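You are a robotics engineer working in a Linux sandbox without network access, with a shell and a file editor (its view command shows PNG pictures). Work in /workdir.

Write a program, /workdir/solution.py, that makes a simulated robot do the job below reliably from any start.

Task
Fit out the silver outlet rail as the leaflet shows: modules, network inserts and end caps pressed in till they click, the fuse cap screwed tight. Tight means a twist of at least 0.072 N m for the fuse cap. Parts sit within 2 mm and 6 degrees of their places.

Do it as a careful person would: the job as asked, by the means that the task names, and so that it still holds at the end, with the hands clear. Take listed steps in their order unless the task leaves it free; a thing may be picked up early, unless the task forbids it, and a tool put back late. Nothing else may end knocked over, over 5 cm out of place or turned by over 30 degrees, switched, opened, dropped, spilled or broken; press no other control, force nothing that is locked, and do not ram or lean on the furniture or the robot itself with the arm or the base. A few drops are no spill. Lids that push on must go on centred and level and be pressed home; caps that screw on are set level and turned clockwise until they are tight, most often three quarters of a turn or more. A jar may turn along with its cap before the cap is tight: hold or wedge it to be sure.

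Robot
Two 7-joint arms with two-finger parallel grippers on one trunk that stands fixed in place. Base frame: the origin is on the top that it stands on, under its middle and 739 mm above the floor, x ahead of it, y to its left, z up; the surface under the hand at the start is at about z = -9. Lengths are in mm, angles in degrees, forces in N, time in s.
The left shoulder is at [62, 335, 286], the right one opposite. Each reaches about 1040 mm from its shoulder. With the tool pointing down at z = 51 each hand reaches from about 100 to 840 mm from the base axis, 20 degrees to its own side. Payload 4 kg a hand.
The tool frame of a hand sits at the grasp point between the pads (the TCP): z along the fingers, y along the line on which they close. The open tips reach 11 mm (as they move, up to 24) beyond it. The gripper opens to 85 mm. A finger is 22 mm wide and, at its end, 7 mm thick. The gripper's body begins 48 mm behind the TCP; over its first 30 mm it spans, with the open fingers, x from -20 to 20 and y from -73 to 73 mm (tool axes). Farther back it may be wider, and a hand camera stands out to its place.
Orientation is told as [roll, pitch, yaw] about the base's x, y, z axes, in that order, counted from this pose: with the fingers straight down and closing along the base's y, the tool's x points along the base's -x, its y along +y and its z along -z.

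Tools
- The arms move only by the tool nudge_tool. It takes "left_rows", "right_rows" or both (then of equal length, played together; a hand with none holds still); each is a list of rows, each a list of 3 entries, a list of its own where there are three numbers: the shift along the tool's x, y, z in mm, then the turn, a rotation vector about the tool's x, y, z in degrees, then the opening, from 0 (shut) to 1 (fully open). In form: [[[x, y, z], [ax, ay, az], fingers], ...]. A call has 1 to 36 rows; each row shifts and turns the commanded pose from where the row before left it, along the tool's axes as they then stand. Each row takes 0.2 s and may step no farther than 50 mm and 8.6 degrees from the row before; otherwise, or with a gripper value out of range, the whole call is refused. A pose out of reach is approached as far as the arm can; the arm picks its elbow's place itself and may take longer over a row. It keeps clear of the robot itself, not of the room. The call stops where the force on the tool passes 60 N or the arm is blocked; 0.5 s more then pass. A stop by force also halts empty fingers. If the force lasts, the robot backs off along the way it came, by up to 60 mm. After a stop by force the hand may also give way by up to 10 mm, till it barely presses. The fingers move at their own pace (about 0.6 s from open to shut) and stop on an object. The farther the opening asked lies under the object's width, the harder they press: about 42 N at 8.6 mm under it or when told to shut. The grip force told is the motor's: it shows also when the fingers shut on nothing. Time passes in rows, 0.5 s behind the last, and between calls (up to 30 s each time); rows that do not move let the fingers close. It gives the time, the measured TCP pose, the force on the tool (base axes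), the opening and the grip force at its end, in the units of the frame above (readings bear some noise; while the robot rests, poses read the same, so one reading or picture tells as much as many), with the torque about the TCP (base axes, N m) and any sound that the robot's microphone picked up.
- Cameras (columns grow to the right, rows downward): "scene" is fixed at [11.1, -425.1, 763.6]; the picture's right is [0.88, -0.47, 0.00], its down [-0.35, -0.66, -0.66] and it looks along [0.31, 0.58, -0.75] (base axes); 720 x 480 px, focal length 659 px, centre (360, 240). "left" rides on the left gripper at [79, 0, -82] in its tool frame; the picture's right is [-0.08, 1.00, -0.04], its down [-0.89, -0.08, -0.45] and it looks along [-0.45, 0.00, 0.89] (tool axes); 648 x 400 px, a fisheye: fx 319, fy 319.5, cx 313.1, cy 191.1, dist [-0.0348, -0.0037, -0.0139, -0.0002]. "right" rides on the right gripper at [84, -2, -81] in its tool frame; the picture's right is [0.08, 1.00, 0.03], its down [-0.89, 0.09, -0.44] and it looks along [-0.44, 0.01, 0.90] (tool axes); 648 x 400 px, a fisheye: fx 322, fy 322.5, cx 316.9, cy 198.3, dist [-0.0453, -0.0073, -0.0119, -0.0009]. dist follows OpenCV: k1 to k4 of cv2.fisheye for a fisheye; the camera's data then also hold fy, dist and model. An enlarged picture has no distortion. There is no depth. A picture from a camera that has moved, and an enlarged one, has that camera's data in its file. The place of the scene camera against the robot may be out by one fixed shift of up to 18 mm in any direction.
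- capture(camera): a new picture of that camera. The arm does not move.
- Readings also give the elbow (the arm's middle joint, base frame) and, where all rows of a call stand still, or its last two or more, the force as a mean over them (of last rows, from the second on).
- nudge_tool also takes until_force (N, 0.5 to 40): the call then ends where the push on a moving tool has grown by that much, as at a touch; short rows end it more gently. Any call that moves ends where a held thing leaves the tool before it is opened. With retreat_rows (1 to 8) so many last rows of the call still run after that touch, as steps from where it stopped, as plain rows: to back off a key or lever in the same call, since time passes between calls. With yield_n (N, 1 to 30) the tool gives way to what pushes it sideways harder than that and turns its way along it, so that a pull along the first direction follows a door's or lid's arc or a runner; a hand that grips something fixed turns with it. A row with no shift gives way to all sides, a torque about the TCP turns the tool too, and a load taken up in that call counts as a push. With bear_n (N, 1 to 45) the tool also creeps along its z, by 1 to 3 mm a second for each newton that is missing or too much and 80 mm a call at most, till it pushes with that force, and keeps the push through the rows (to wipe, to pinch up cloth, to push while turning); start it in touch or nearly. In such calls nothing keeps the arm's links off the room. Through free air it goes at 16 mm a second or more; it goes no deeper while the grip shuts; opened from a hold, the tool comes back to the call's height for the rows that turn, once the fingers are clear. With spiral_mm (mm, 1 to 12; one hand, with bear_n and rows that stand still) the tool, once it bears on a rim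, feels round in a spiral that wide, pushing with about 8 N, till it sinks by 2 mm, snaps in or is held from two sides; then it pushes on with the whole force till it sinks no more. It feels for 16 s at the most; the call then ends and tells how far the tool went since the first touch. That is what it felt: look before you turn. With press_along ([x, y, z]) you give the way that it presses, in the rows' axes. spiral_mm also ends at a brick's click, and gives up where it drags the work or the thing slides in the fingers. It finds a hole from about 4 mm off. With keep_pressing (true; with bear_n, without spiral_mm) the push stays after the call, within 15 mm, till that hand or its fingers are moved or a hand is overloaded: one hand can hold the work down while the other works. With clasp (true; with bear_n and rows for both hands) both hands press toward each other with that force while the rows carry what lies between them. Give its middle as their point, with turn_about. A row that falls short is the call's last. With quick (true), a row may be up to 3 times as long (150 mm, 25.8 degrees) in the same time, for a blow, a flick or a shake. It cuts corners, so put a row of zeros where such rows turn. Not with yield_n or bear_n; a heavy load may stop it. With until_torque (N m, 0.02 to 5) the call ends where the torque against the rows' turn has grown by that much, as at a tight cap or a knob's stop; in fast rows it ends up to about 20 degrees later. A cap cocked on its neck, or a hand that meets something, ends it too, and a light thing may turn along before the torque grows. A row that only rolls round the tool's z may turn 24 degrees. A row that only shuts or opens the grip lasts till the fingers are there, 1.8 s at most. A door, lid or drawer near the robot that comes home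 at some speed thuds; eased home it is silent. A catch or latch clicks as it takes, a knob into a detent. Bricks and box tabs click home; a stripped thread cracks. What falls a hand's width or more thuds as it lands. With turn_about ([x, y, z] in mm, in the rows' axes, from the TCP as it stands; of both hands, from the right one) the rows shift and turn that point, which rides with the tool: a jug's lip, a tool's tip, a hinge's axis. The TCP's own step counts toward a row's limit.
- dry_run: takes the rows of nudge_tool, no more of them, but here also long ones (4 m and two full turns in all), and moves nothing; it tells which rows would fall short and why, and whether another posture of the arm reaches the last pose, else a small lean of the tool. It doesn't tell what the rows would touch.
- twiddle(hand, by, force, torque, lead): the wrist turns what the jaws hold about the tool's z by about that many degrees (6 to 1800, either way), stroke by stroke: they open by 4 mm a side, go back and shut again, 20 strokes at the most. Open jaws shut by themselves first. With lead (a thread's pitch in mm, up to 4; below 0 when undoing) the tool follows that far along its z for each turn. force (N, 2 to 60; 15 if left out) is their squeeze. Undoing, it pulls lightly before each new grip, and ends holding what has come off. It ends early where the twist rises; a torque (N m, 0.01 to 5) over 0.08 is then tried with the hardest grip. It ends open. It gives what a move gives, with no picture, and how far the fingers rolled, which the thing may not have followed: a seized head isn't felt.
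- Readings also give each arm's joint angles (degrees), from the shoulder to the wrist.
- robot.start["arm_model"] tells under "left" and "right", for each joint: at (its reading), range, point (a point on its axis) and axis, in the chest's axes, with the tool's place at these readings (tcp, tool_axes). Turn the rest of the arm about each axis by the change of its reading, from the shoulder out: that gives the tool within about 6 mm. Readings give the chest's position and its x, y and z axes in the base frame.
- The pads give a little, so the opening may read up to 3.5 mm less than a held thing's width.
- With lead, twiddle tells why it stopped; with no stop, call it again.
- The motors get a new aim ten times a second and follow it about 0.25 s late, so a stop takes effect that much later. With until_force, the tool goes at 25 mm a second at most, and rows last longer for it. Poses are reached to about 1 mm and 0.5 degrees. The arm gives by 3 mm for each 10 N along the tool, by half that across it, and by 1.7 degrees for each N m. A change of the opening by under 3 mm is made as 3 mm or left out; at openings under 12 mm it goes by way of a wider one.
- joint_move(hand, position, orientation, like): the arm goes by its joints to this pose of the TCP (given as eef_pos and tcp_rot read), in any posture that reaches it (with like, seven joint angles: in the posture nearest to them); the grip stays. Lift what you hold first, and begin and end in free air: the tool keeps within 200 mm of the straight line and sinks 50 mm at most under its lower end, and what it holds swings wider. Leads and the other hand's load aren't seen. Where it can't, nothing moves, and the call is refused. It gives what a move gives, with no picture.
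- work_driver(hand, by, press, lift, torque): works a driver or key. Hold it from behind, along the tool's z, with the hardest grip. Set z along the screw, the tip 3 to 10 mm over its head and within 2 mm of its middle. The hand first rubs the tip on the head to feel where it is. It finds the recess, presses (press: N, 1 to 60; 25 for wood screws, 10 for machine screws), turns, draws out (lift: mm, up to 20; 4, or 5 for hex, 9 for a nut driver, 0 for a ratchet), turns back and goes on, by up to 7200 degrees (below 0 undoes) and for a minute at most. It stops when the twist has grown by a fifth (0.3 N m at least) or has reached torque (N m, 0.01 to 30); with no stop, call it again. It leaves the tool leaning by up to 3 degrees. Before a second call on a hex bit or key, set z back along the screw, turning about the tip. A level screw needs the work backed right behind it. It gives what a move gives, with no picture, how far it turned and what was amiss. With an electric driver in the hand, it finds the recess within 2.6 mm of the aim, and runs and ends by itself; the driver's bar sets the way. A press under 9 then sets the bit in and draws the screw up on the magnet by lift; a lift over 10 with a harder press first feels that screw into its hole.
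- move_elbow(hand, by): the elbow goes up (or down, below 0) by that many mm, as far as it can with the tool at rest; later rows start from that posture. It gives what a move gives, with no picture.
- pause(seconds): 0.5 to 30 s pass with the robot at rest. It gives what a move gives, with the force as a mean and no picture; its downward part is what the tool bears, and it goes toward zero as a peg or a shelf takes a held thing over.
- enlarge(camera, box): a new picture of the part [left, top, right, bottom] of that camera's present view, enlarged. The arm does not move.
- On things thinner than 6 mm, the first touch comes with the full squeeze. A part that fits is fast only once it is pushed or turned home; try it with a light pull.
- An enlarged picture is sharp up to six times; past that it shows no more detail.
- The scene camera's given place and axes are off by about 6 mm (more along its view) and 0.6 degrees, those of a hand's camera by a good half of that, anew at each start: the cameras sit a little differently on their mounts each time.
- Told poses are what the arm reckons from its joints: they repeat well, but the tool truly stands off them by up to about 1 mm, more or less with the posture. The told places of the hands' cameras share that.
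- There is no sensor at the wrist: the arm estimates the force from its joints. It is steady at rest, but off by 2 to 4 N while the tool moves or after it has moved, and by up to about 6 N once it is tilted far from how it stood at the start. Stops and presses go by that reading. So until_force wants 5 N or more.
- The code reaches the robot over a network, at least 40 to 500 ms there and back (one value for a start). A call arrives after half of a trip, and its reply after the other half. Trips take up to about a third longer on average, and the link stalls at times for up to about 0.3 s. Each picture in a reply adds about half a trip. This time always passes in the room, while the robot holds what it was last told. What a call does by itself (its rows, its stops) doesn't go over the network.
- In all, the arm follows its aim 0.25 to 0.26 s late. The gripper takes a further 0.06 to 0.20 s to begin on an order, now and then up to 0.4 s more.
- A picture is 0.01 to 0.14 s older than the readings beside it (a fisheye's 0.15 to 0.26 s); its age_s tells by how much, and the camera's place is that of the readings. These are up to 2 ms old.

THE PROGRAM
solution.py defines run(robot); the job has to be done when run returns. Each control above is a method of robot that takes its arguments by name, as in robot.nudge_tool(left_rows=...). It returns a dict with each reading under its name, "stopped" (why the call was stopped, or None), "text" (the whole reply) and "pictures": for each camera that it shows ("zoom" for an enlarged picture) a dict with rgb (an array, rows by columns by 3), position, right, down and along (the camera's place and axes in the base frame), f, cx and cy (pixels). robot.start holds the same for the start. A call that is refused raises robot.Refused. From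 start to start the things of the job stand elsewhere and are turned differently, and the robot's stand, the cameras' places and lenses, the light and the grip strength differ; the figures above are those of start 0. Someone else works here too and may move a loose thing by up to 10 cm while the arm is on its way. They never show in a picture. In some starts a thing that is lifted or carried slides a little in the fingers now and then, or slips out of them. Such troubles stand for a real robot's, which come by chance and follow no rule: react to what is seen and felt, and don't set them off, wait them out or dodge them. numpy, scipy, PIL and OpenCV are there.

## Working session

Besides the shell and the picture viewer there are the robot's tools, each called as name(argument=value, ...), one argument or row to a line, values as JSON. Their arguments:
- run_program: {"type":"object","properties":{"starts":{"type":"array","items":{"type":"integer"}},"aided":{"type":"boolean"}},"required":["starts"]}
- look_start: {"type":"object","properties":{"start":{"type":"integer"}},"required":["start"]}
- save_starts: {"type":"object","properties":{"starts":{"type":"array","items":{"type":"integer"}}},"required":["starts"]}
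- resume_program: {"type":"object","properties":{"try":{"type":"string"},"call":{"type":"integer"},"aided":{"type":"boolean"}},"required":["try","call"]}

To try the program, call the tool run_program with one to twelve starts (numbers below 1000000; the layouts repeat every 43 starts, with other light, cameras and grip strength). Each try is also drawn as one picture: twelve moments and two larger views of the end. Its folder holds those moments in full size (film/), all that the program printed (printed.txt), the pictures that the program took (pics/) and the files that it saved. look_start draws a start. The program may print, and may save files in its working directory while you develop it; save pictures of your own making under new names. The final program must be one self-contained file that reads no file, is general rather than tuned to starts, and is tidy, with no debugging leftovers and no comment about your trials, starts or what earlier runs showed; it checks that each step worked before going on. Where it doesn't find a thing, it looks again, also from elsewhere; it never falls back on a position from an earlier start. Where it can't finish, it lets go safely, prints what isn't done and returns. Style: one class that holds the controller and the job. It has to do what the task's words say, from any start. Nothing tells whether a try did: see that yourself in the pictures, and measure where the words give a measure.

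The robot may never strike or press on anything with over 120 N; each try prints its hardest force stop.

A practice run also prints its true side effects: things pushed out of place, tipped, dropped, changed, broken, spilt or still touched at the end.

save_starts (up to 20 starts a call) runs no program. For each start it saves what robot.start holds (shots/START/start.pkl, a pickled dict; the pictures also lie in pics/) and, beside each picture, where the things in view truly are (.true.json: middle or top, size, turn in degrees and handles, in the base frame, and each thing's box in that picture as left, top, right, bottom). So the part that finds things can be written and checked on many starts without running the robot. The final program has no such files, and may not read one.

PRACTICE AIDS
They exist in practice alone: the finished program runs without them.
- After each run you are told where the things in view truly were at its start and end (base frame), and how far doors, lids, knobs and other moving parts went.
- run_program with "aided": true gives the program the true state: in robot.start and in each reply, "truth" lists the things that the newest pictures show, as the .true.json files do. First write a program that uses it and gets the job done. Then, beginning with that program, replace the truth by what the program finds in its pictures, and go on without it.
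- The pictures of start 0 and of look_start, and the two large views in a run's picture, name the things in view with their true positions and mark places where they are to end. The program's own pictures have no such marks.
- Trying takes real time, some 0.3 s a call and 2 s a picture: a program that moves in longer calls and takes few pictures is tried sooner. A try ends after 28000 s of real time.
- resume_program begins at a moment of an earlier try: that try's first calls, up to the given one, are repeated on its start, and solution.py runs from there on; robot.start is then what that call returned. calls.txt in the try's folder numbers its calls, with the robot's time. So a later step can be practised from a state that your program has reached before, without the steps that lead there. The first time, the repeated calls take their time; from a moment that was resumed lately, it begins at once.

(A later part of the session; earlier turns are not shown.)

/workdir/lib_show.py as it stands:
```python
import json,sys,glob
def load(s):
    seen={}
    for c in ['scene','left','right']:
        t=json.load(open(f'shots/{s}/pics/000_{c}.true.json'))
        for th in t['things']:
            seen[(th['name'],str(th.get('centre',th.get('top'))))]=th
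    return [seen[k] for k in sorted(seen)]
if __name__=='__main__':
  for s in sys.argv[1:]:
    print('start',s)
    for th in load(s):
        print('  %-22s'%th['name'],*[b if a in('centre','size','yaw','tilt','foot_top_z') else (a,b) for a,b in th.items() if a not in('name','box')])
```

```bash
cd /workdir && python3 -c "
from lib_show import load
import pickle
for s in range(43):
    T=load(s)
    d=pickle.load(open(f'shots/{s}/start.pkl','rb'))
    b=[t for t in T if 'board' in t['name']]
    l=[t for t in T if 'leaflet' in t['name']]
    print(s,'board',b[0]['centre'] if b else None,b[0]['size'][0] if b else None,b[0]['yaw'] if b else None,'leaf',(l[0]['centre'],l[0]['yaw']) if l else None,'cam',d['pictures']['scene']['position'].round(), 'n',len([t for t in T if 'module' in t['name'] or 'cap' in t['name'] or 'insert' in t['name']]))
    print('     ',[(t['name'].split()[0],t['tilt']) for t in T if t.get('tilt',0)>0], [t['name'] for t in T if not any(w in t['name'] for w in ['module','cap','insert','outlet'])])
"
```

```text
0 board [292.0, 45.0, -1.0] 509.0 -86.0 leaf ([570.0, 167.0, 123.0], -83.0) cam [  11. -425.  764.] n 13
      [('blue', 90), ('grey', 11), ('network', 90), ('network', 90), ('white', 12)] []
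1 board [361.0, 150.0, 4.0] 569.0 -105.0 leaf ([624.0, 50.0, 127.0], -105.0) cam [ -44. -282.  772.] n 13
      [('blue', 90), ('blue', 90), ('fuse', 5), ('network', 90), ('network', 90)] ['teal t-shirt']
2 board [331.0, 124.0, 9.0] 578.0 -82.0 leaf ([622.0, 167.0, 132.0], -82.0) cam [  21. -416.  791.] n 13
      [('black', 84), ('blue', 90), ('blue', 90), ('network', 90), ('network', 90)] ['teal t-shirt']
3 board [313.0, 96.0, 0.0] 544.0 -94.0 leaf ([604.0, 76.0, 123.0], -95.0) cam [-116. -244.  797.] n 13
      [('black', 84), ('blue', 90), ('fuse', 13), ('network', 90), ('network', 90)] ['teal t-shirt']
4 board [326.0, -150.0, -1.0] 524.0 -92.0 leaf None cam [-217.  310.  596.] n 13
      [('black', 84), ('blue', 90), ('network', 90), ('network', 90)] ['teal t-shirt']
5 board [320.0, -10.0, 1.0] 519.0 -85.0 leaf ([613.0, 15.0, 125.0], -85.0) cam [  44. -407.  806.] n 13
      [('black', 84), ('blue', 90), ('blue', 80), ('network', 90), ('teal', 11)] ['teal t-shirt']
6 board [355.0, 17.0, 3.0] 504.0 -97.0 leaf ([641.0, -44.0, 127.0], -97.0) cam [216. 580. 777.] n 13
      [('blue', 90), ('blue', 90), ('grey', 17), ('network', 90), ('network', 90), ('white', 11)] ['teal t-shirt']
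7 board [310.0, -14.0, 7.0] 560.0 -76.0 leaf ([595.0, 57.0, 130.0], -76.0) cam [-283.  302.  614.] n 13
      [('black', 84), ('blue', 89), ('blue', 90), ('network', 90), ('network', 90)] ['teal t-shirt']
8 board [294.0, -109.0, 7.0] 500.0 -94.0 leaf ([584.0, -143.0, 131.0], -96.0) cam [-300.  476.  471.] n 13
      [('black', 84), ('blue', 90), ('blue', 90), ('network', 90), ('network', 90), ('white', 9)] []
9 board [306.0, -127.0, 5.0] 561.0 -83.0 leaf ([597.0, -90.0, 129.0], -83.0) cam [-45. 344. 763.] n 13
      [('blue', 90), ('blue', 90), ('network', 90), ('network', 90), ('teal', 8)] ['teal t-shirt']
10 board [353.0, -68.0, 7.0] 579.0 -79.0 leaf ([649.0, -40.0, 130.0], -79.0) cam [ -7. 301. 808.] n 13
      [('blue', 90), ('blue', 90), ('network', 90), ('network', 90)] ['teal t-shirt']
11 board [331.0, -50.0, 8.0] 551.0 -90.0 leaf ([625.0, -52.0, 131.0], -90.0) cam [127. 652. 657.] n 13
      [('black', 84), ('blue', 90), ('blue', 90), ('grey', 11), ('network', 90), ('network', 90)] ['teal t-shirt']
12 board [282.0, -224.0, 3.0] 512.0 -87.0 leaf ([556.0, -229.0, 128.0], -92.0) cam [-26. 183. 846.] n 13
      [('blue', 90), ('fuse', 90), ('network', 90), ('network', 90), ('yellow', 84)] ['teal t-shirt']
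13 board [360.0, 45.0, 1.0] 575.0 -95.0 leaf ([653.0, 19.0, 124.0], -95.0) cam [ 71. 674. 602.] n 13
      [('black', 84), ('blue', 90), ('blue', 90), ('network', 90), ('network', 90)] []
14 board [280.0, -150.0, 7.0] 549.0 -94.0 leaf ([573.0, -170.0, 130.0], -94.0) cam [-82. 399. 639.] n 13
      [('blue', 90), ('blue', 83), ('network', 90), ('network', 90)] ['teal t-shirt']
15 board [307.0, -97.0, -1.0] 526.0 -59.0 leaf ([544.0, 73.0, 123.0], -58.0) cam [  30. -241. 1024.] n 13
      [('black', 84), ('blue', 90), ('fuse', 180), ('network', 90)] ['teal t-shirt']
16 board [267.0, -103.0, 1.0] 529.0 -84.0 leaf ([565.0, -127.0, 125.0], -85.0) cam [-27. 328. 778.] n 13
      [('blue', 90), ('blue', 90), ('network', 90), ('network', 69), ('teal', 9), ('yellow', 11)] ['teal t-shirt']
17 board [304.0, 64.0, 5.0] 509.0 -80.0 leaf ([561.0, 196.0, 129.0], -80.0) cam [ 111. -441.  817.] n 13
      [('blue', 90), ('blue', 90), ('network', 90), ('white', 13)] ['teal t-shirt']
18 board [341.0, 100.0, 6.0] 503.0 -98.0 leaf ([624.0, 61.0, 131.0], -99.0) cam [-248. -308.  644.] n 13
      [('black', 84), ('blue', 90), ('blue', 90), ('grey', 10), ('network', 90), ('network', 90)] []
19 board [322.0, -149.0, 3.0] 559.0 -95.0 leaf ([615.0, -174.0, 127.0], -95.0) cam [-242.  443.  395.] n 13
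      [('blue', 90), ('blue', 105), ('fuse', 7), ('network', 90)] []
20 board [279.0, 54.0, 7.0] 522.0 -82.0 leaf ([570.0, 102.0, 131.0], -81.0) cam [ -30. -430.  727.] n 13
      [('blue', 90), ('blue', 85), ('grey', 11), ('network', 90)] []
21 board [305.0, 25.0, 2.0] 529.0 -87.0 leaf ([600.0, 36.0, 125.0], -87.0) cam [-29. -17. 971.] n 13
      [('black', 96), ('blue', 90), ('blue', 92), ('network', 90), ('network', 90), ('white', 10)] ['teal t-shirt']
22 board [254.0, -128.0, 4.0] 559.0 -89.0 leaf ([532.0, -120.0, 127.0], -90.0) cam [-216.  354.  626.] n 13
      [('blue', 90), ('blue', 90), ('network', 90), ('network', 90)] ['teal t-shirt']
23 board [344.0, -51.0, 5.0] 539.0 -83.0 leaf ([638.0, -51.0, 128.0], -81.0) cam [-176.  428.  625.] n 13
      [('black', 84), ('blue', 90), ('blue', 90), ('network', 90), ('teal', 12)] ['teal t-shirt']
24 board [310.0, -59.0, 2.0] 537.0 -99.0 leaf ([604.0, -113.0, 126.0], -100.0) cam [  19. -241. 1040.] n 13
      [('black', 84), ('blue', 90), ('blue', 90), ('fuse', 180), ('network', 90), ('network', 90)] []
25 board [271.0, -202.0, 9.0] 546.0 -97.0 leaf ([568.0, -219.0, 132.0], -97.0) cam [-78. 389. 609.] n 13
      [('blue', 90), ('network', 90), ('network', 90), ('teal', 8)] ['teal t-shirt']
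26 board [313.0, -24.0, 3.0] 518.0 -78.0 leaf ([600.0, 36.0, 127.0], -78.0) cam [-69.  11. 803.] n 13
      [('blue', 88), ('blue', 90), ('network', 90), ('network', 90)] []
27 board [265.0, -150.0, 7.0] 555.0 -89.0 leaf ([512.0, -141.0, 131.0], -89.0) cam [-51. 292. 788.] n 13
      [('blue', 90), ('blue', 90), ('network', 90), ('network', 90)] ['teal t-shirt']
28 board [340.0, -35.0, 6.0] 558.0 -94.0 leaf ([633.0, -56.0, 130.0], -94.0) cam [-112. -454.  726.] n 13
      [('black', 84), ('blue', 90), ('blue', 86), ('network', 90), ('network', 90)] []
29 board [333.0, 34.0, 5.0] 569.0 -92.0 leaf ([627.0, 22.0, 128.0], -92.0) cam [168. 715. 576.] n 13
      [('black', 84), ('blue', 90), ('blue', 84), ('network', 90), ('network', 90), ('teal', 9)] ['teal t-shirt']
30 board [299.0, 25.0, 6.0] 528.0 -87.0 leaf ([592.0, 43.0, 130.0], -87.0) cam [ -91. -402.  782.] n 13
      [('black', 84), ('blue', 90), ('blue', 88), ('network', 90), ('network', 90), ('teal', 10)] ['teal t-shirt']
31 board [297.0, -33.0, 6.0] 532.0 -81.0 leaf ([572.0, 9.0, 130.0], -83.0) cam [-154.  263.  815.] n 13
      [('black', 84), ('blue', 90), ('blue', 90), ('network', 90), ('network', 90), ('teal', 13)] ['teal t-shirt']
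32 board [246.0, -110.0, 0.0] 515.0 -88.0 leaf ([543.0, -106.0, 124.0], -88.0) cam [-232.  220.  792.] n 13
      [('blue', 90), ('blue', 95), ('network', 90)] ['teal t-shirt']
33 board [316.0, -171.0, 4.0] 554.0 -97.0 leaf ([608.0, -206.0, 127.0], -97.0) cam [  -1. -695.  730.] n 13
      [('blue', 90), ('blue', 90), ('green', 17), ('network', 90), ('network', 90)] ['teal t-shirt']
34 board [260.0, -93.0, 6.0] 567.0 -78.0 leaf ([548.0, -31.0, 129.0], -78.0) cam [-209.  239.  752.] n 13
      [('blue', 86), ('blue', 90), ('network', 90), ('network', 90)] ['teal t-shirt']
35 board [322.0, -60.0, 7.0] 583.0 -85.0 leaf ([614.0, -33.0, 130.0], -85.0) cam [-42.  -1. 981.] n 13
      [('blue', 90), ('blue', 90), ('network', 90), ('network', 90)] ['teal t-shirt']
36 board [368.0, 78.0, 6.0] 546.0 -101.0 leaf ([657.0, 22.0, 129.0], -101.0) cam [-234. -395. 1052.] n 13
      [('black', 84), ('blue', 90), ('blue', 90), ('network', 90), ('network', 90)] ['teal t-shirt']
37 board [281.0, -45.0, 5.0] 573.0 -86.0 leaf ([581.0, -35.0, 128.0], -89.0) cam [-107. -480.  743.] n 13
      [('black', 86), ('blue', 90), ('blue', 86), ('fuse', 5), ('network', 90), ('teal', 11)] ['teal t-shirt']
38 board [282.0, 73.0, 4.0] 528.0 -82.0 leaf ([572.0, 116.0, 128.0], -82.0) cam [  24. -483.  765.] n 13
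      [('black', 84), ('blue', 90), ('grey', 85), ('network', 90), ('teal', 7)] ['teal t-shirt']
39 board [256.0, -127.0, 7.0] 551.0 -87.0 leaf ([549.0, -109.0, 130.0], -87.0) cam [-186.  365.  677.] n 13
      [('blue', 90), ('blue', 96), ('network', 90), ('network', 90)] ['teal t-shirt']
40 board [353.0, 103.0, 0.0] 504.0 -101.0 leaf ([641.0, 47.0, 124.0], -101.0) cam [ -67. -273.  773.] n 13
      [('blue', 90), ('blue', 90), ('network', 90), ('network', 90)] []
41 board [258.0, -116.0, 7.0] 500.0 -81.0 leaf ([524.0, -59.0, 131.0], -82.0) cam [-106.  284.  786.] n 13
      [('black', 84), ('blue', 90), ('blue', 90), ('network', 90), ('network', 90)] ['teal t-shirt']
42 board [249.0, -124.0, 0.0] 559.0 -80.0 leaf ([529.0, -164.0, 123.0], -81.0) cam [-236.  360.  568.] n 13
      [('black', 84), ('blue', 90), ('fuse', 12), ('network', 90), ('network', 90)] ['teal t-shirt']
```

look_start(
  start=2,
)

```text
time: 0.0
left_eef_pos: [393.4, 237.0, 305.3]
left_tcp_rot: [0.0, 0.0, -0.1]
left_contact_force: [0.0, 0.0, 0.0]
left_torque: [0.0, 0.0, 0.0]
left_opening: 85.1
left_grip_force: 0.1
left_joint angles: [-43.1, 35.6, -95.9, 98.8, 35.5, 86.3, 123.2]
left_elbow: [226.9, 503.1, 631.7]
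right_eef_pos: [516.5, -168.4, 230.4]
right_tcp_rot: [0.0, 0.0, 0.0]
right_contact_force: [0.0, 0.0, 0.0]
right_torque: [0.0, 0.0, 0.0]
right_opening: 85.1
right_grip_force: 0.0
right_joint angles: [-6.2, 33.9, -42.6, 83.8, 23.4, 71.4, 140.9]
right_elbow: [289.0, -362.0, 638.0]
chest position: [0.1, -0.2, 285.8]
chest axes: [[1.0, 0.0, 0.0], [0.0, 1.0, 0.0], [0.0, 0.0, 1.0]]
pictures: runs/004_start2/pics/000_scene.png, runs/004_start2/pics/000_right.png, runs/004_start2/pics/000_left.png
```

View /workdir/runs/004_start2/pics/000_scene.png

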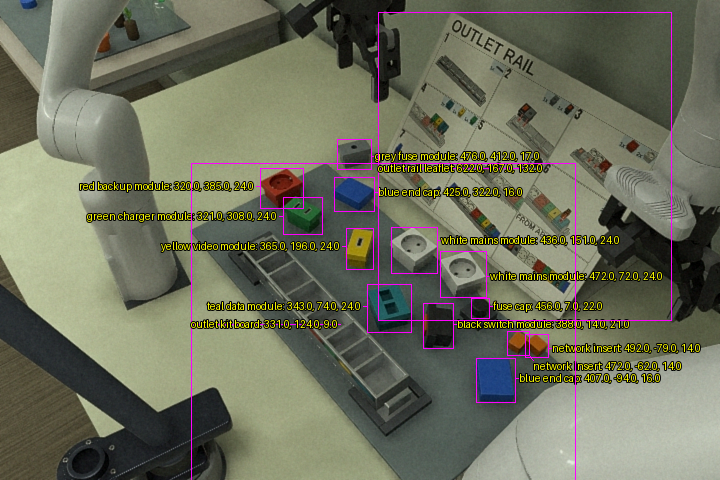

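```bash
cd /workdir && cat > solution.py <<'E'
import numpy as np
def run(robot):
    r=robot.nudge_tool(right_rows=[[[0,-30,-10],[0,0,0],1]]*8,left_rows=[[[0,20,-10],[0,0,0],1]]*8)
    print(r['text']); print(r.keys(), r['pictures'].keys())
    for box in [[370,5,680,325],[410,10,560,110],[470,50,620,150],[540,100,690,200],[390,80,510,160],[450,130,570,210],[500,170,620,250],[370,120,490,200],[420,170,540,250],[480,210,600,300],
                [220,220,340,300],[280,290,400,370],[330,350,450,440],[420,270,560,360],[350,220,500,350]]:
        r=robot.enlarge(camera='scene',box=box)
        z=r['pictures']['zoom']
        print({k:(v if k!='rgb' else v.shape) for k,v in z.items()})
    print(r['text'])
E
```

```text
(no output)
```

run_program(
  starts=[2],
  aided=true,
)

```text
start 2: the program ran to its end; ended at 6 s after 16 calls; force stops 0; side effects: none; picture: runs/005_start2/film.png
truly, at the start (base frame, mm): black switch module middle [388.0, 14.0, 21.0], turned -34.0 degrees; grey fuse module middle [476.0, 412.0, 17.0], turned -99.0 degrees; white mains module middle [436.0, 151.0, 24.0], turned 10.0 degrees; white mains module middle [472.0, 72.0, 24.0], turned 172.0 degrees; red backup module middle [320.0, 385.0, 24.0], turned 99.0 degrees; green charger module middle [321.0, 308.0, 24.0], turned 24.0 degrees; yellow video module middle [365.0, 196.0, 24.0], turned -42.0 degrees; teal data module middle [343.0, 74.0, 24.0], turned 167.0 degrees; fuse cap middle [456.0, 7.0, 22.0], turned -121.0 degrees; network insert middle [472.0, -62.0, 14.0], turned -163.0 degrees; blue end cap middle [425.0, 322.0, 16.0], turned 24.0 degrees; network insert middle [492.0, -79.0, 14.0], turned -97.0 degrees; blue end cap middle [407.0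, -94.0, 16.0], turned 161.0 degrees; teal t-shirt middle [371.0, -290.0, 41.0], its own corners (two of the hem, then the upper outer ends) [[512.0, -314.0, 1.0], [374.0, -308.0, 1.0], [445.0, -202.0, 2.0], [452.0, -358.0, 0.0]], the middle of its top edge [232.0, -301.0, 9.0], 13% lying open; outlet rail leaflet middle [622.0, 167.0, 132.0], turned -82.0 degrees; outlet kit board middle [331.0, 124.0, 9.0], turned -82.0 degrees
truly, at the end (base frame, mm): black switch module middle [388.0, 14.0, 21.0], turned -34.0 degrees; grey fuse module middle [476.0, 412.0, 17.0], turned -99.0 degrees; white mains module middle [436.0, 151.0, 24.0], turned 10.0 degrees; white mains module middle [472.0, 72.0, 24.0], turned 172.0 degrees; red backup module middle [320.0, 385.0, 24.0], turned 99.0 degrees; green charger module middle [321.0, 308.0, 24.0], turned 24.0 degrees; yellow video module middle [365.0, 196.0, 24.0], turned -42.0 degrees; teal data module middle [343.0, 74.0, 24.0], turned 167.0 degrees; fuse cap middle [456.0, 7.0, 22.0], turned -121.0 degrees; network insert middle [472.0, -62.0, 14.0], turned -163.0 degrees; blue end cap middle [425.0, 322.0, 16.0], turned 24.0 degrees; network insert middle [492.0, -79.0, 14.0], turned -97.0 degrees; blue end cap middle [407.0, -94.0, 16.0], turned 161.0 degrees; teal t-shirt middle [371.0, -290.0, 41.0], its own corners (two of the hem, then the upper outer ends) [[512.0, -314.0, 1.0], [374.0, -308.0, 1.0], [445.0, -202.0, 2.0], [452.0, -358.0, 0.0]], the middle of its top edge [232.0, -301.0, 9.0], 13% lying open; outlet rail leaflet middle [622.0, 167.0, 132.0], turned -82.0 degrees; outlet kit board middle [331.0, 124.0, 9.0], turned -82.0 degrees
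, -0.6895]), 'along': array([ 0.3477,  0.5955, -0.7242]), 'f': 3956.4, 'cx': -540.0, 'cy': 660.0, 'age_s': 0.026, 'rgb': (480, 720, 3)}
{'position': array([  21.1, -416.4,  791.3]), 'right': array([ 0.8636, -0.5043,  0.    ]), 'down': array([-0.3652, -0.6254, -0.6895]), 'along': array([ 0.3477,  0.5955, -0.7242]), 'f': 3956.4, 'cx': -840.0, 'cy': 420.0, 'age_s': 0.04, 'rgb': (480, 720, 3)}
{'position': array([  21.1, -416.4,  791.3]), 'right': array([ 0.8636, -0.5043,  0.    ]), 'down': array([-0.3652, -0.6254, -0.6895]), 'along': array([ 0.3477,  0.5955, -0.7242]), 'f': 3956.4, 'cx': -60.0, 'cy': 720.0, 'age_s': 0.055, 'rgb': (480, 720, 3)}
{'position': array([  21.1, -416.4,  791.3]), 'right': array([ 0.8636, -0.5043,  0.    ]), 'down': array([-0.3652, -0.6254, -0.6895]), 'along': array([ 0.3477,  0.5955, -0.7242]), 'f': 3956.4, 'cx': -360.0, 'cy': 420.0, 'age_s': 0.036, 'rgb': (480, 720, 3)}
{'position': array([  21.1, -416.4,  791.3]), 'right': array([ 0.8636, -0.5043,  0.    ]), 'down': array([-0.3652, -0.6254, -0.6895]), 'along': array([ 0.3477,  0.5955, -0.7242]), 'f': 3516.8, 'cx': -600.0, 'cy': 160.0, 'age_s': 0.051, 'rgb': (480, 720, 3)}
{'position': array([  21.1, -416.4,  791.3]), 'right': array([ 0.8636, -0.5043,  0.    ]), 'down': array([-0.3652, -0.6254, -0.6895]), 'along': array([ 0.3477,  0.5955, -0.7242]), 'f': 3956.4, 'cx': 840.0, 'cy': 120.0, 'age_s': 0.032, 'rgb': (480, 720, 3)}
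{'position': array([  21.1, -416.4,  791.3]), 'right': array([ 0.8636, -0.5043,  0.    ]), 'down': array([-0.3652, -0.6254, -0.6895]), 'along': array([ 0.3477,  0.5955, -0.7242]), 'f': 3956.4, 'cx': 480.0, 'cy': -300.0, 'age_s': 0.047, 'rgb': (480, 720, 3)}
{'position': array([  21.1, -416.4,  791.3]), 'right': array([ 0.8636, -0.5043,  0.    ]), 'down': array([-0.3652, -0.6254, -0.6895]), 'along': array([ 0.3477,  0.5955, -0.7242]), 'f': 3516.8, 'cx': 200.0, 'cy': -586.7, 'age_s': 0.039, 'rgb': (480, 720, 3)}
{'position': array([  21.1, -416.4,  791.3]), 'right': array([ 0.8636, -0.5043,  0.    ]), 'down': array([-0.3652, -0.6254, -0.6895]), 'along': array([ 0.3477,  0.5955, -0.7242]), 'f': 3391.2, 'cx': -308.6, 'cy': -145.7, 'age_s': 0.053, 'rgb': (480, 720, 3)}
{'position': array([  21.1, -416.4,  791.3]), 'right': array([ 0.8636, -0.5043,  0.    ]), 'down': array([-0.3652, -0.6254, -0.6895]), 'along': array([ 0.3477,  0.5955, -0.7242]), 'f': 2434.7, 'cx': 120.0, 'cy': 73.8, 'age_s': 0.035, 'rgb': (480, 720, 3)}
3.69 times; it has an f, cx and cy of its own
```

```bash
cd /workdir; ls -R runs/005_start2 | head -80; head -c 3000 runs/005_start2/printed.txt; tail -c 600 runs/005_start2/printed.txt; cat runs/005_start2/calls.txt
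```

```text
runs/005_start2:
calls.txt
film
film.png
pics
printed.txt
solution.py

runs/005_start2/film:
00_0s.png
01_0s.png
02_0s.png
03_5s.png
04_5s.png
05_5s.png
06_5s.png
07_5s.png
08_5s.png
09_6s.png
10_6s.png
11_6s.png

runs/005_start2/pics:
000_left.json
000_left.png
000_right.json
000_right.png
000_scene.json
000_scene.png
002_zoom.json
002_zoom.png
003_zoom.json
003_zoom.png
004_zoom.json
004_zoom.png
005_zoom.json
005_zoom.png
006_zoom.json
006_zoom.png
007_zoom.json
007_zoom.png
008_zoom.json
008_zoom.png
009_zoom.json
009_zoom.png
010_zoom.json
010_zoom.png
011_zoom.json
011_zoom.png
012_zoom.json
012_zoom.png
013_zoom.json
013_zoom.png
015_zoom.json
015_zoom.png
016_zoom.json
016_zoom.png
017_zoom.json
017_zoom.png
time: 1.9
left_eef_pos: [391.2, 339.6, 352.8]
left_tcp_rot: [0.2, 0.3, -0.8]
left_contact_force: [1.8, 0.5, -0.7]
left_torque: [0.03, 0.29, 0.21]
left_opening: 85.1
left_grip_force: 0.1
left_joint angles: [-60.6, 38.4, -106.2, 93.6, 36.9, 97.5, 136.4]
left_elbow: [174.1, 559.9, 619.0]
right_eef_pos: [516.9, -327.8, 283.1]
right_tcp_rot: [0.1, -0.1, -0.2]
right_contact_force: [0.6, 1.8, -0.5]
right_torque: [-0.25, 0.18, -0.03]
right_opening: 85.1
right_grip_force: 0.2
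right_joint angles: [-28.3, 27.8, -44.9, 83.1, 19.6, 77.0, 162.1]
right_elbow: [226.0, -428.1, 660.0]
left joints allow a turn about the tool's z of: [60.0, -350.0]
right joints allow a turn about the tool's z of: [360.0, -50.0]
the left wrist leant on something, up to 31 N
chest position: [0.1, -0.3, 285.8]
chest axes: [[1.0, -0.0002, -0.0001], [0.0002, 1.0, 0.0001], [0.0001, -0.0001, 1.0]]
stops so far: 1
stopped in row 7 (left hand): the arm was blocked (hand on something outside); the commanded pose is now the measured one
dict_keys(['stopped', 'text', 'time', 'left_eef_pos', 'left_tcp_rot', 'left_contact_force', 'left_torque', 'left_opening', 'left_grip_force', 'left_joint angles', 'left_elbow', 'right_eef_pos', 'right_tcp_rot', 'right_contact_force', 'right_torque', 'right_opening', 'right_grip_force', 'right_joint angles', 'right_elbow', "left joints allow a turn about the tool's z of", "right joints allow a turn about the tool's z of", 'the left wrist leant on something, up to 31 N', 'chest position', 'chest axes', 'stops so far', 'stopped in row 7 (left hand)', 'truth', 'pictures']) dict_keys([])
{'position': array([  21.1, -416.4,  791.3]), 'right': array([ 0.8636, -0.5043,  0.    ]), 'down': array([-0.3652, -0.6254, -0.6895]), 'along': array([ 0.3477,  0.5955, -0.7242]), 'f': 989.1, 'cx': 180.0, 'cy': 352.5, 'age_s': 0.042, 'rgb': (480, 720, 3)}
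{'position': array([  21.1, -416.4,  791.3]), 'right': array([ 0.8636, -0.5043,  0.    ]), 'down': array([-0.3652, -0.6254, -0.6895]), 'along': array([ 0.3477,  0.5955, -0.7242]), 'f': 3165.1, 'cx': -240.0, 'cy': 1104.0, 'age_s': 0.057, 'rgb': (480, 720, 3)}
{'position': array([  21.1, -416.4,  791.3]), 'right': array([ 0.8636, -0.5043,  0.    ]), 'down': array([-0.3652, -0.6254, -0.6895]), 'along': array([ 0.3477,  0.5955, -0.7242]), 'f': 3165.1, 'cx': -528.0, 'cy': 912.0, 'age_s': 0.038, 'rgb': (480, 720, 3)}
{'position': array([  21.1, -416.4,  791.3]), 'right': array([ 0.8636, -0.5043,  0.    ]), 'down': array([-0.3652, -0.6254, -0.6895]), 'along': array([ 0.3477,  0.5955, -0.7242]), 'f': 3165.1, 'cx': -864.0, 'cy': 672.0, 'age_s': 0.053, 'rgb': (480, 720, 3)}
{'position': array([  21.1, -416.4,  791.3]), 'right': array([ 0.8636, -0.5043,  0.    ]), 'down': array([-0.3652, -0.6254, -0.6895]), 'along': array([ 0.3477,  0.5955, -0.7242]), 'f': 3956.4, 'cx': -180.0, 'cy': 960.0, 'age_s': 0.034, 'rgb': (480, 720, 3)}
{'position': array([  21.1, -416.4,  791.3]), 'right': array([ 0.8636, -0.5043,  0.    ]), 'down': array([-0.3652, - 'age_s': 0.039, 'rgb': (480, 720, 3)}
{'position': array([  21.1, -416.4,  791.3]), 'right': array([ 0.8636, -0.5043,  0.    ]), 'down': array([-0.3652, -0.6254, -0.6895]), 'along': array([ 0.3477,  0.5955, -0.7242]), 'f': 3391.2, 'cx': -308.6, 'cy': -145.7, 'age_s': 0.053, 'rgb': (480, 720, 3)}
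{'position': array([  21.1, -416.4,  791.3]), 'right': array([ 0.8636, -0.5043,  0.    ]), 'down': array([-0.3652, -0.6254, -0.6895]), 'along': array([ 0.3477,  0.5955, -0.7242]), 'f': 2434.7, 'cx': 120.0, 'cy': 73.8, 'age_s': 0.035, 'rgb': (480, 720, 3)}
3.69 times; it has an f, cx and cy of its own
1 1.9 s nudge_tool
2 2.1 s enlarge
3 2.4 s enlarge
4 2.7 s enlarge
5 3.0 s enlarge
6 3.2 s enlarge
7 3.5 s enlarge
8 3.8 s enlarge
9 4.1 s enlarge
10 4.4 s enlarge
11 4.6 s enlarge
12 4.9 s enlarge
13 5.2 s enlarge
14 5.5 s enlarge
15 5.8 s enlarge
16 6.0 s enlarge
```

View /workdir/runs/005_start2/film.png

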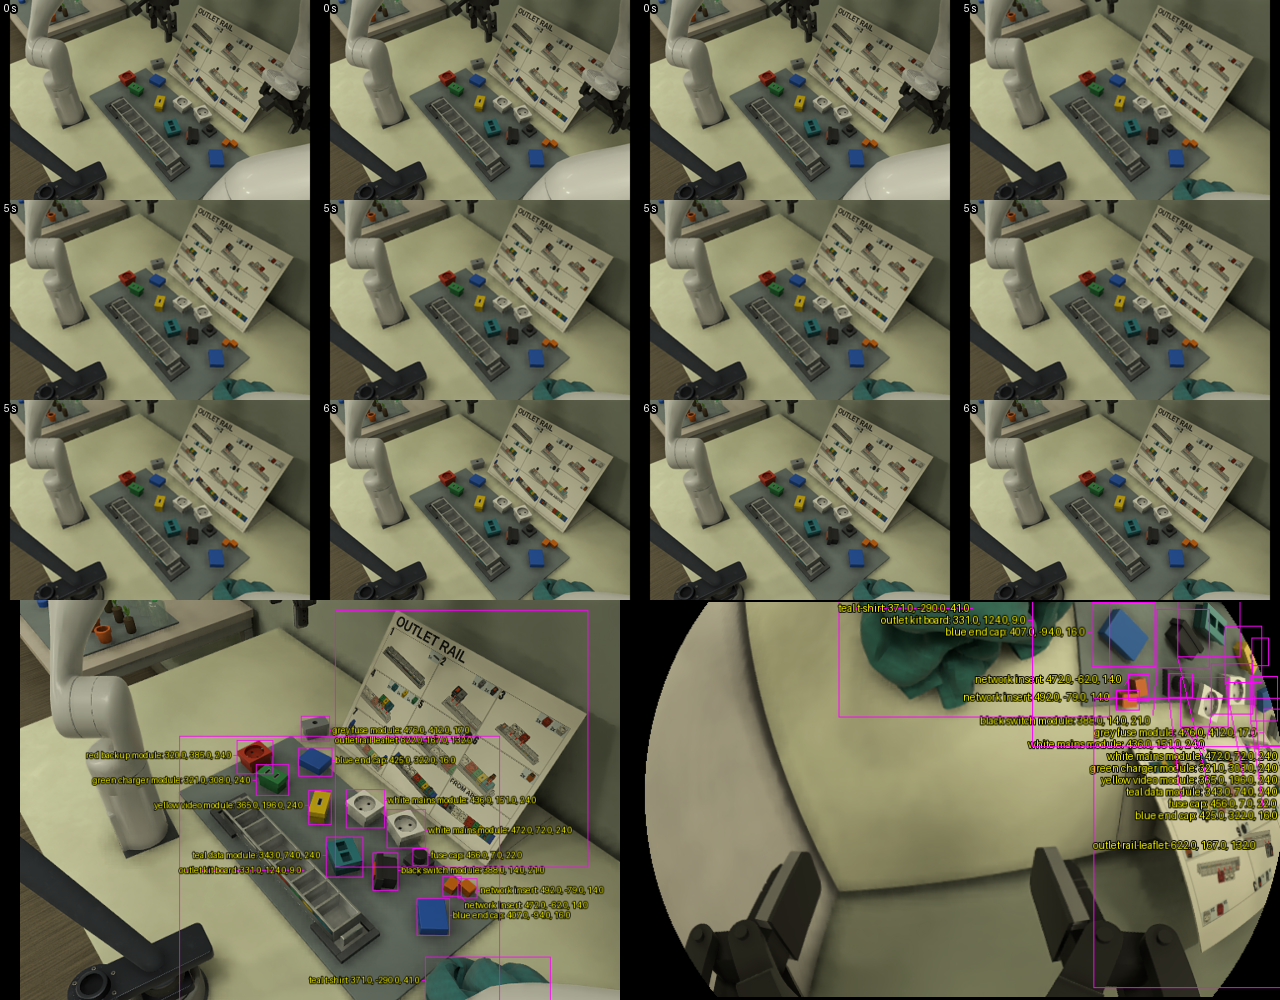

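```bash
cd /workdir && cat > mont.py <<'E'
import cv2,numpy as np,sys
def mont(files,out,cols=2,scale=1.0,gain=1.0):
    ims=[cv2.imread(f) if isinstance(f,str) else f for f in files]
    h=max(i.shape[0] for i in ims);w=max(i.shape[1] for i in ims)
    ims=[cv2.copyMakeBorder(i,0,h-i.shape[0],0,w-i.shape[1],cv2.BORDER_CONSTANT) for i in ims]
    while len(ims)%cols: ims.append(np.zeros_like(ims[0]))
    m=np.vstack([np.hstack(ims[i:i+cols]) for i in range(0,len(ims),cols)])
    if scale!=1: m=cv2.resize(m,None,fx=scale,fy=scale,interpolation=cv2.INTER_AREA if scale<1 else cv2.INTER_CUBIC)
    if gain!=1: m=np.clip(m*gain,0,255).astype(np.uint8)
    cv2.imwrite(out,m)
if __name__=='__main__':
    mont(sys.argv[5:],sys.argv[1],int(sys.argv[2]),float(sys.argv[3]),float(sys.argv[4]))
E
P=runs/005_start2/pics; python3 mont.py v/a.png 3 0.9 1.4 $P/00[3-9]_zoom.png $P/01[01]_zoom.png
```

```text
(no output)
```

View /workdir/v/a.png

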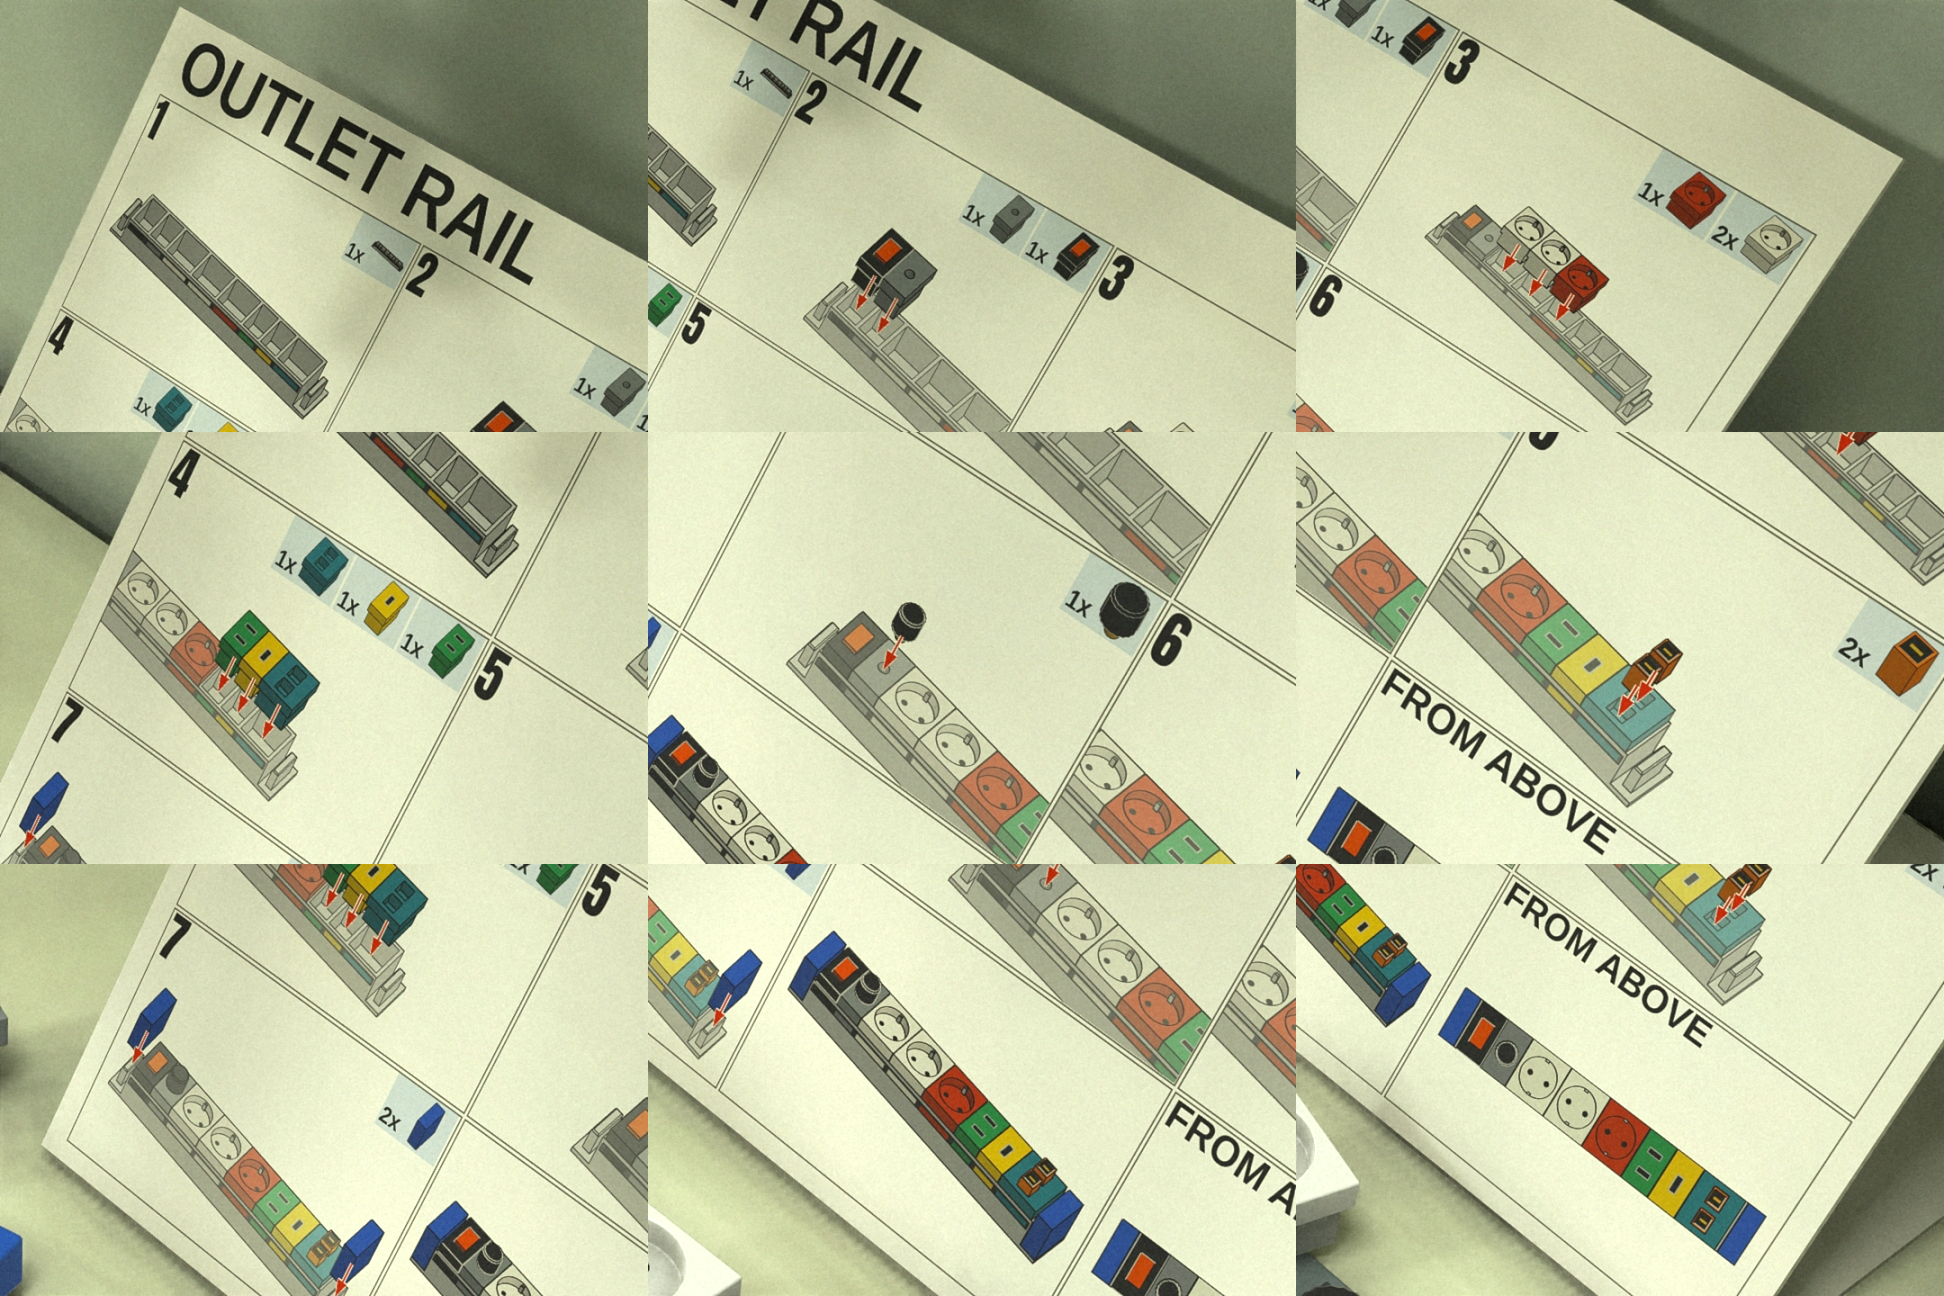

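```bash
cd /workdir && P=runs/005_start2/pics; python3 mont.py v/a.png 2 1 1.4 $P/01[2-7]_zoom.png
```

```text
(no output)
```

View /workdir/v/a.png

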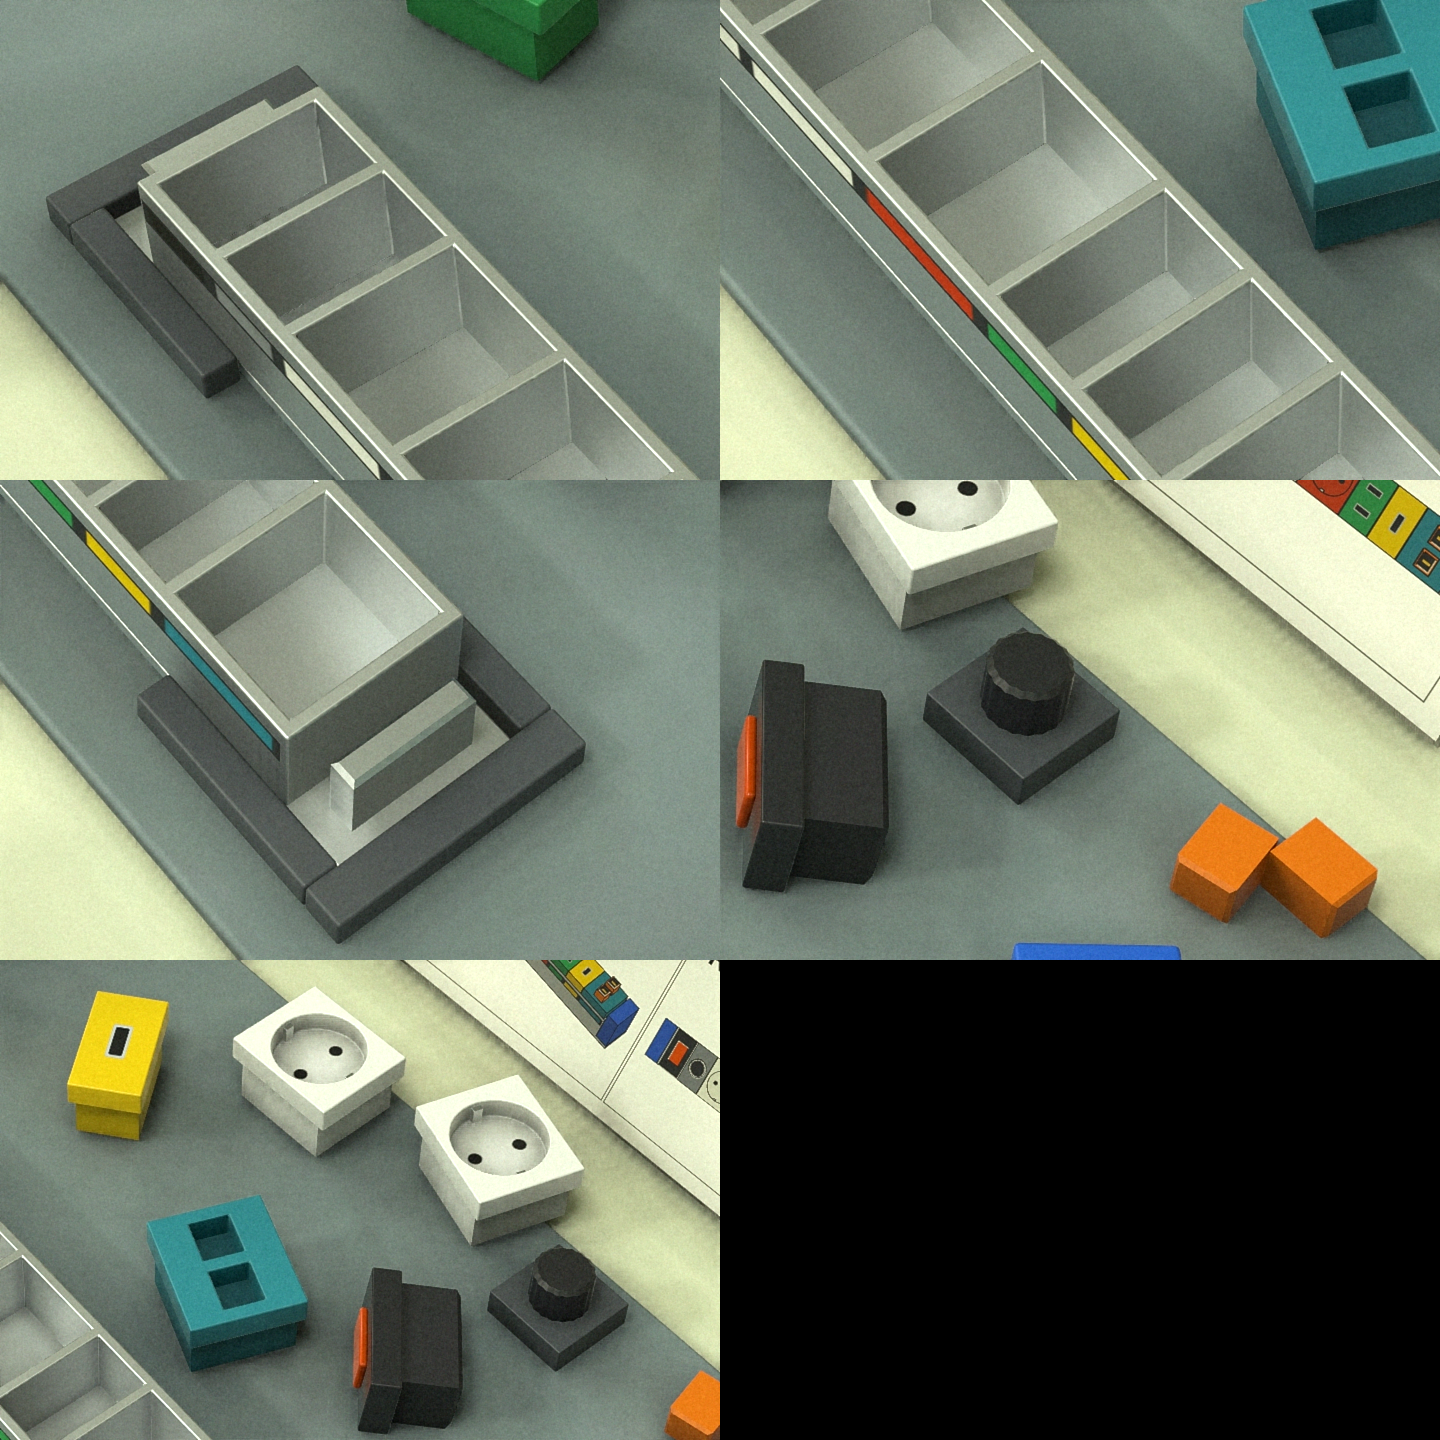

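```bash
cd /workdir && ls && cat > leaf_rect.py <<'E'
import pickle,numpy as np,cv2
from lib_show import load
from mont import mont
def project(p,P):
    d=P-p['position']; x=d@p['right'];y=d@p['down'];z=d@p['along']
    if p.get('model')=='fisheye':
        r=np.hypot(x,y);th=np.arctan2(r,z);k=p['dist']
        td=th*(1+k[0]*th**2+k[1]*th**4+k[2]*th**6+k[3]*th**8)
        return np.stack([p['cx']+p['f']*td*x/r,p['cy']+p['fy']*td*y/r],-1)
    return np.stack([p['cx']+p['f']*x/z,p['cy']+p['f']*y/z],-1)
if __name__=='__main__':
  out=[]
  for s in range(43):
    T=load(s); d=pickle.load(open(f'shots/{s}/start.pkl','rb'))
    l=[t for t in T if 'leaflet' in t['name']]
    if not l: continue
    l=l[0]; a=np.radians(l['yaw']); ex=np.array([np.cos(a),np.sin(a),0]); ey=np.array([-np.sin(a),np.cos(a),0])
    c=np.array(l['centre']); foot=c-ey*96; foot[2]=l['foot_top_z'][0]
    up=ey*np.sin(np.radians(35))+np.array([0,0,1])*np.cos(np.radians(35))
    u,v=np.meshgrid(np.linspace(-80,220,450),np.linspace(110,-10,180))
    P=foot+u[...,None]*ex+v[...,None]*up
    p=d['pictures']['scene']; uv=project(p,P).astype(np.float32)
    im=cv2.remap(p['rgb'][...,::-1].copy(),uv[...,0],uv[...,1],cv2.INTER_CUBIC)
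    cv2.putText(im,str(s),(5,20),0,0.7,(0,0,255),2); out.append(im)
  mont(out,'v/a.png',4,1,1.4)
E
python3 leaf_rect.py
```

```text
lib_show.py
mont.py
pics
runs
shots
solution.py
start0
v
```

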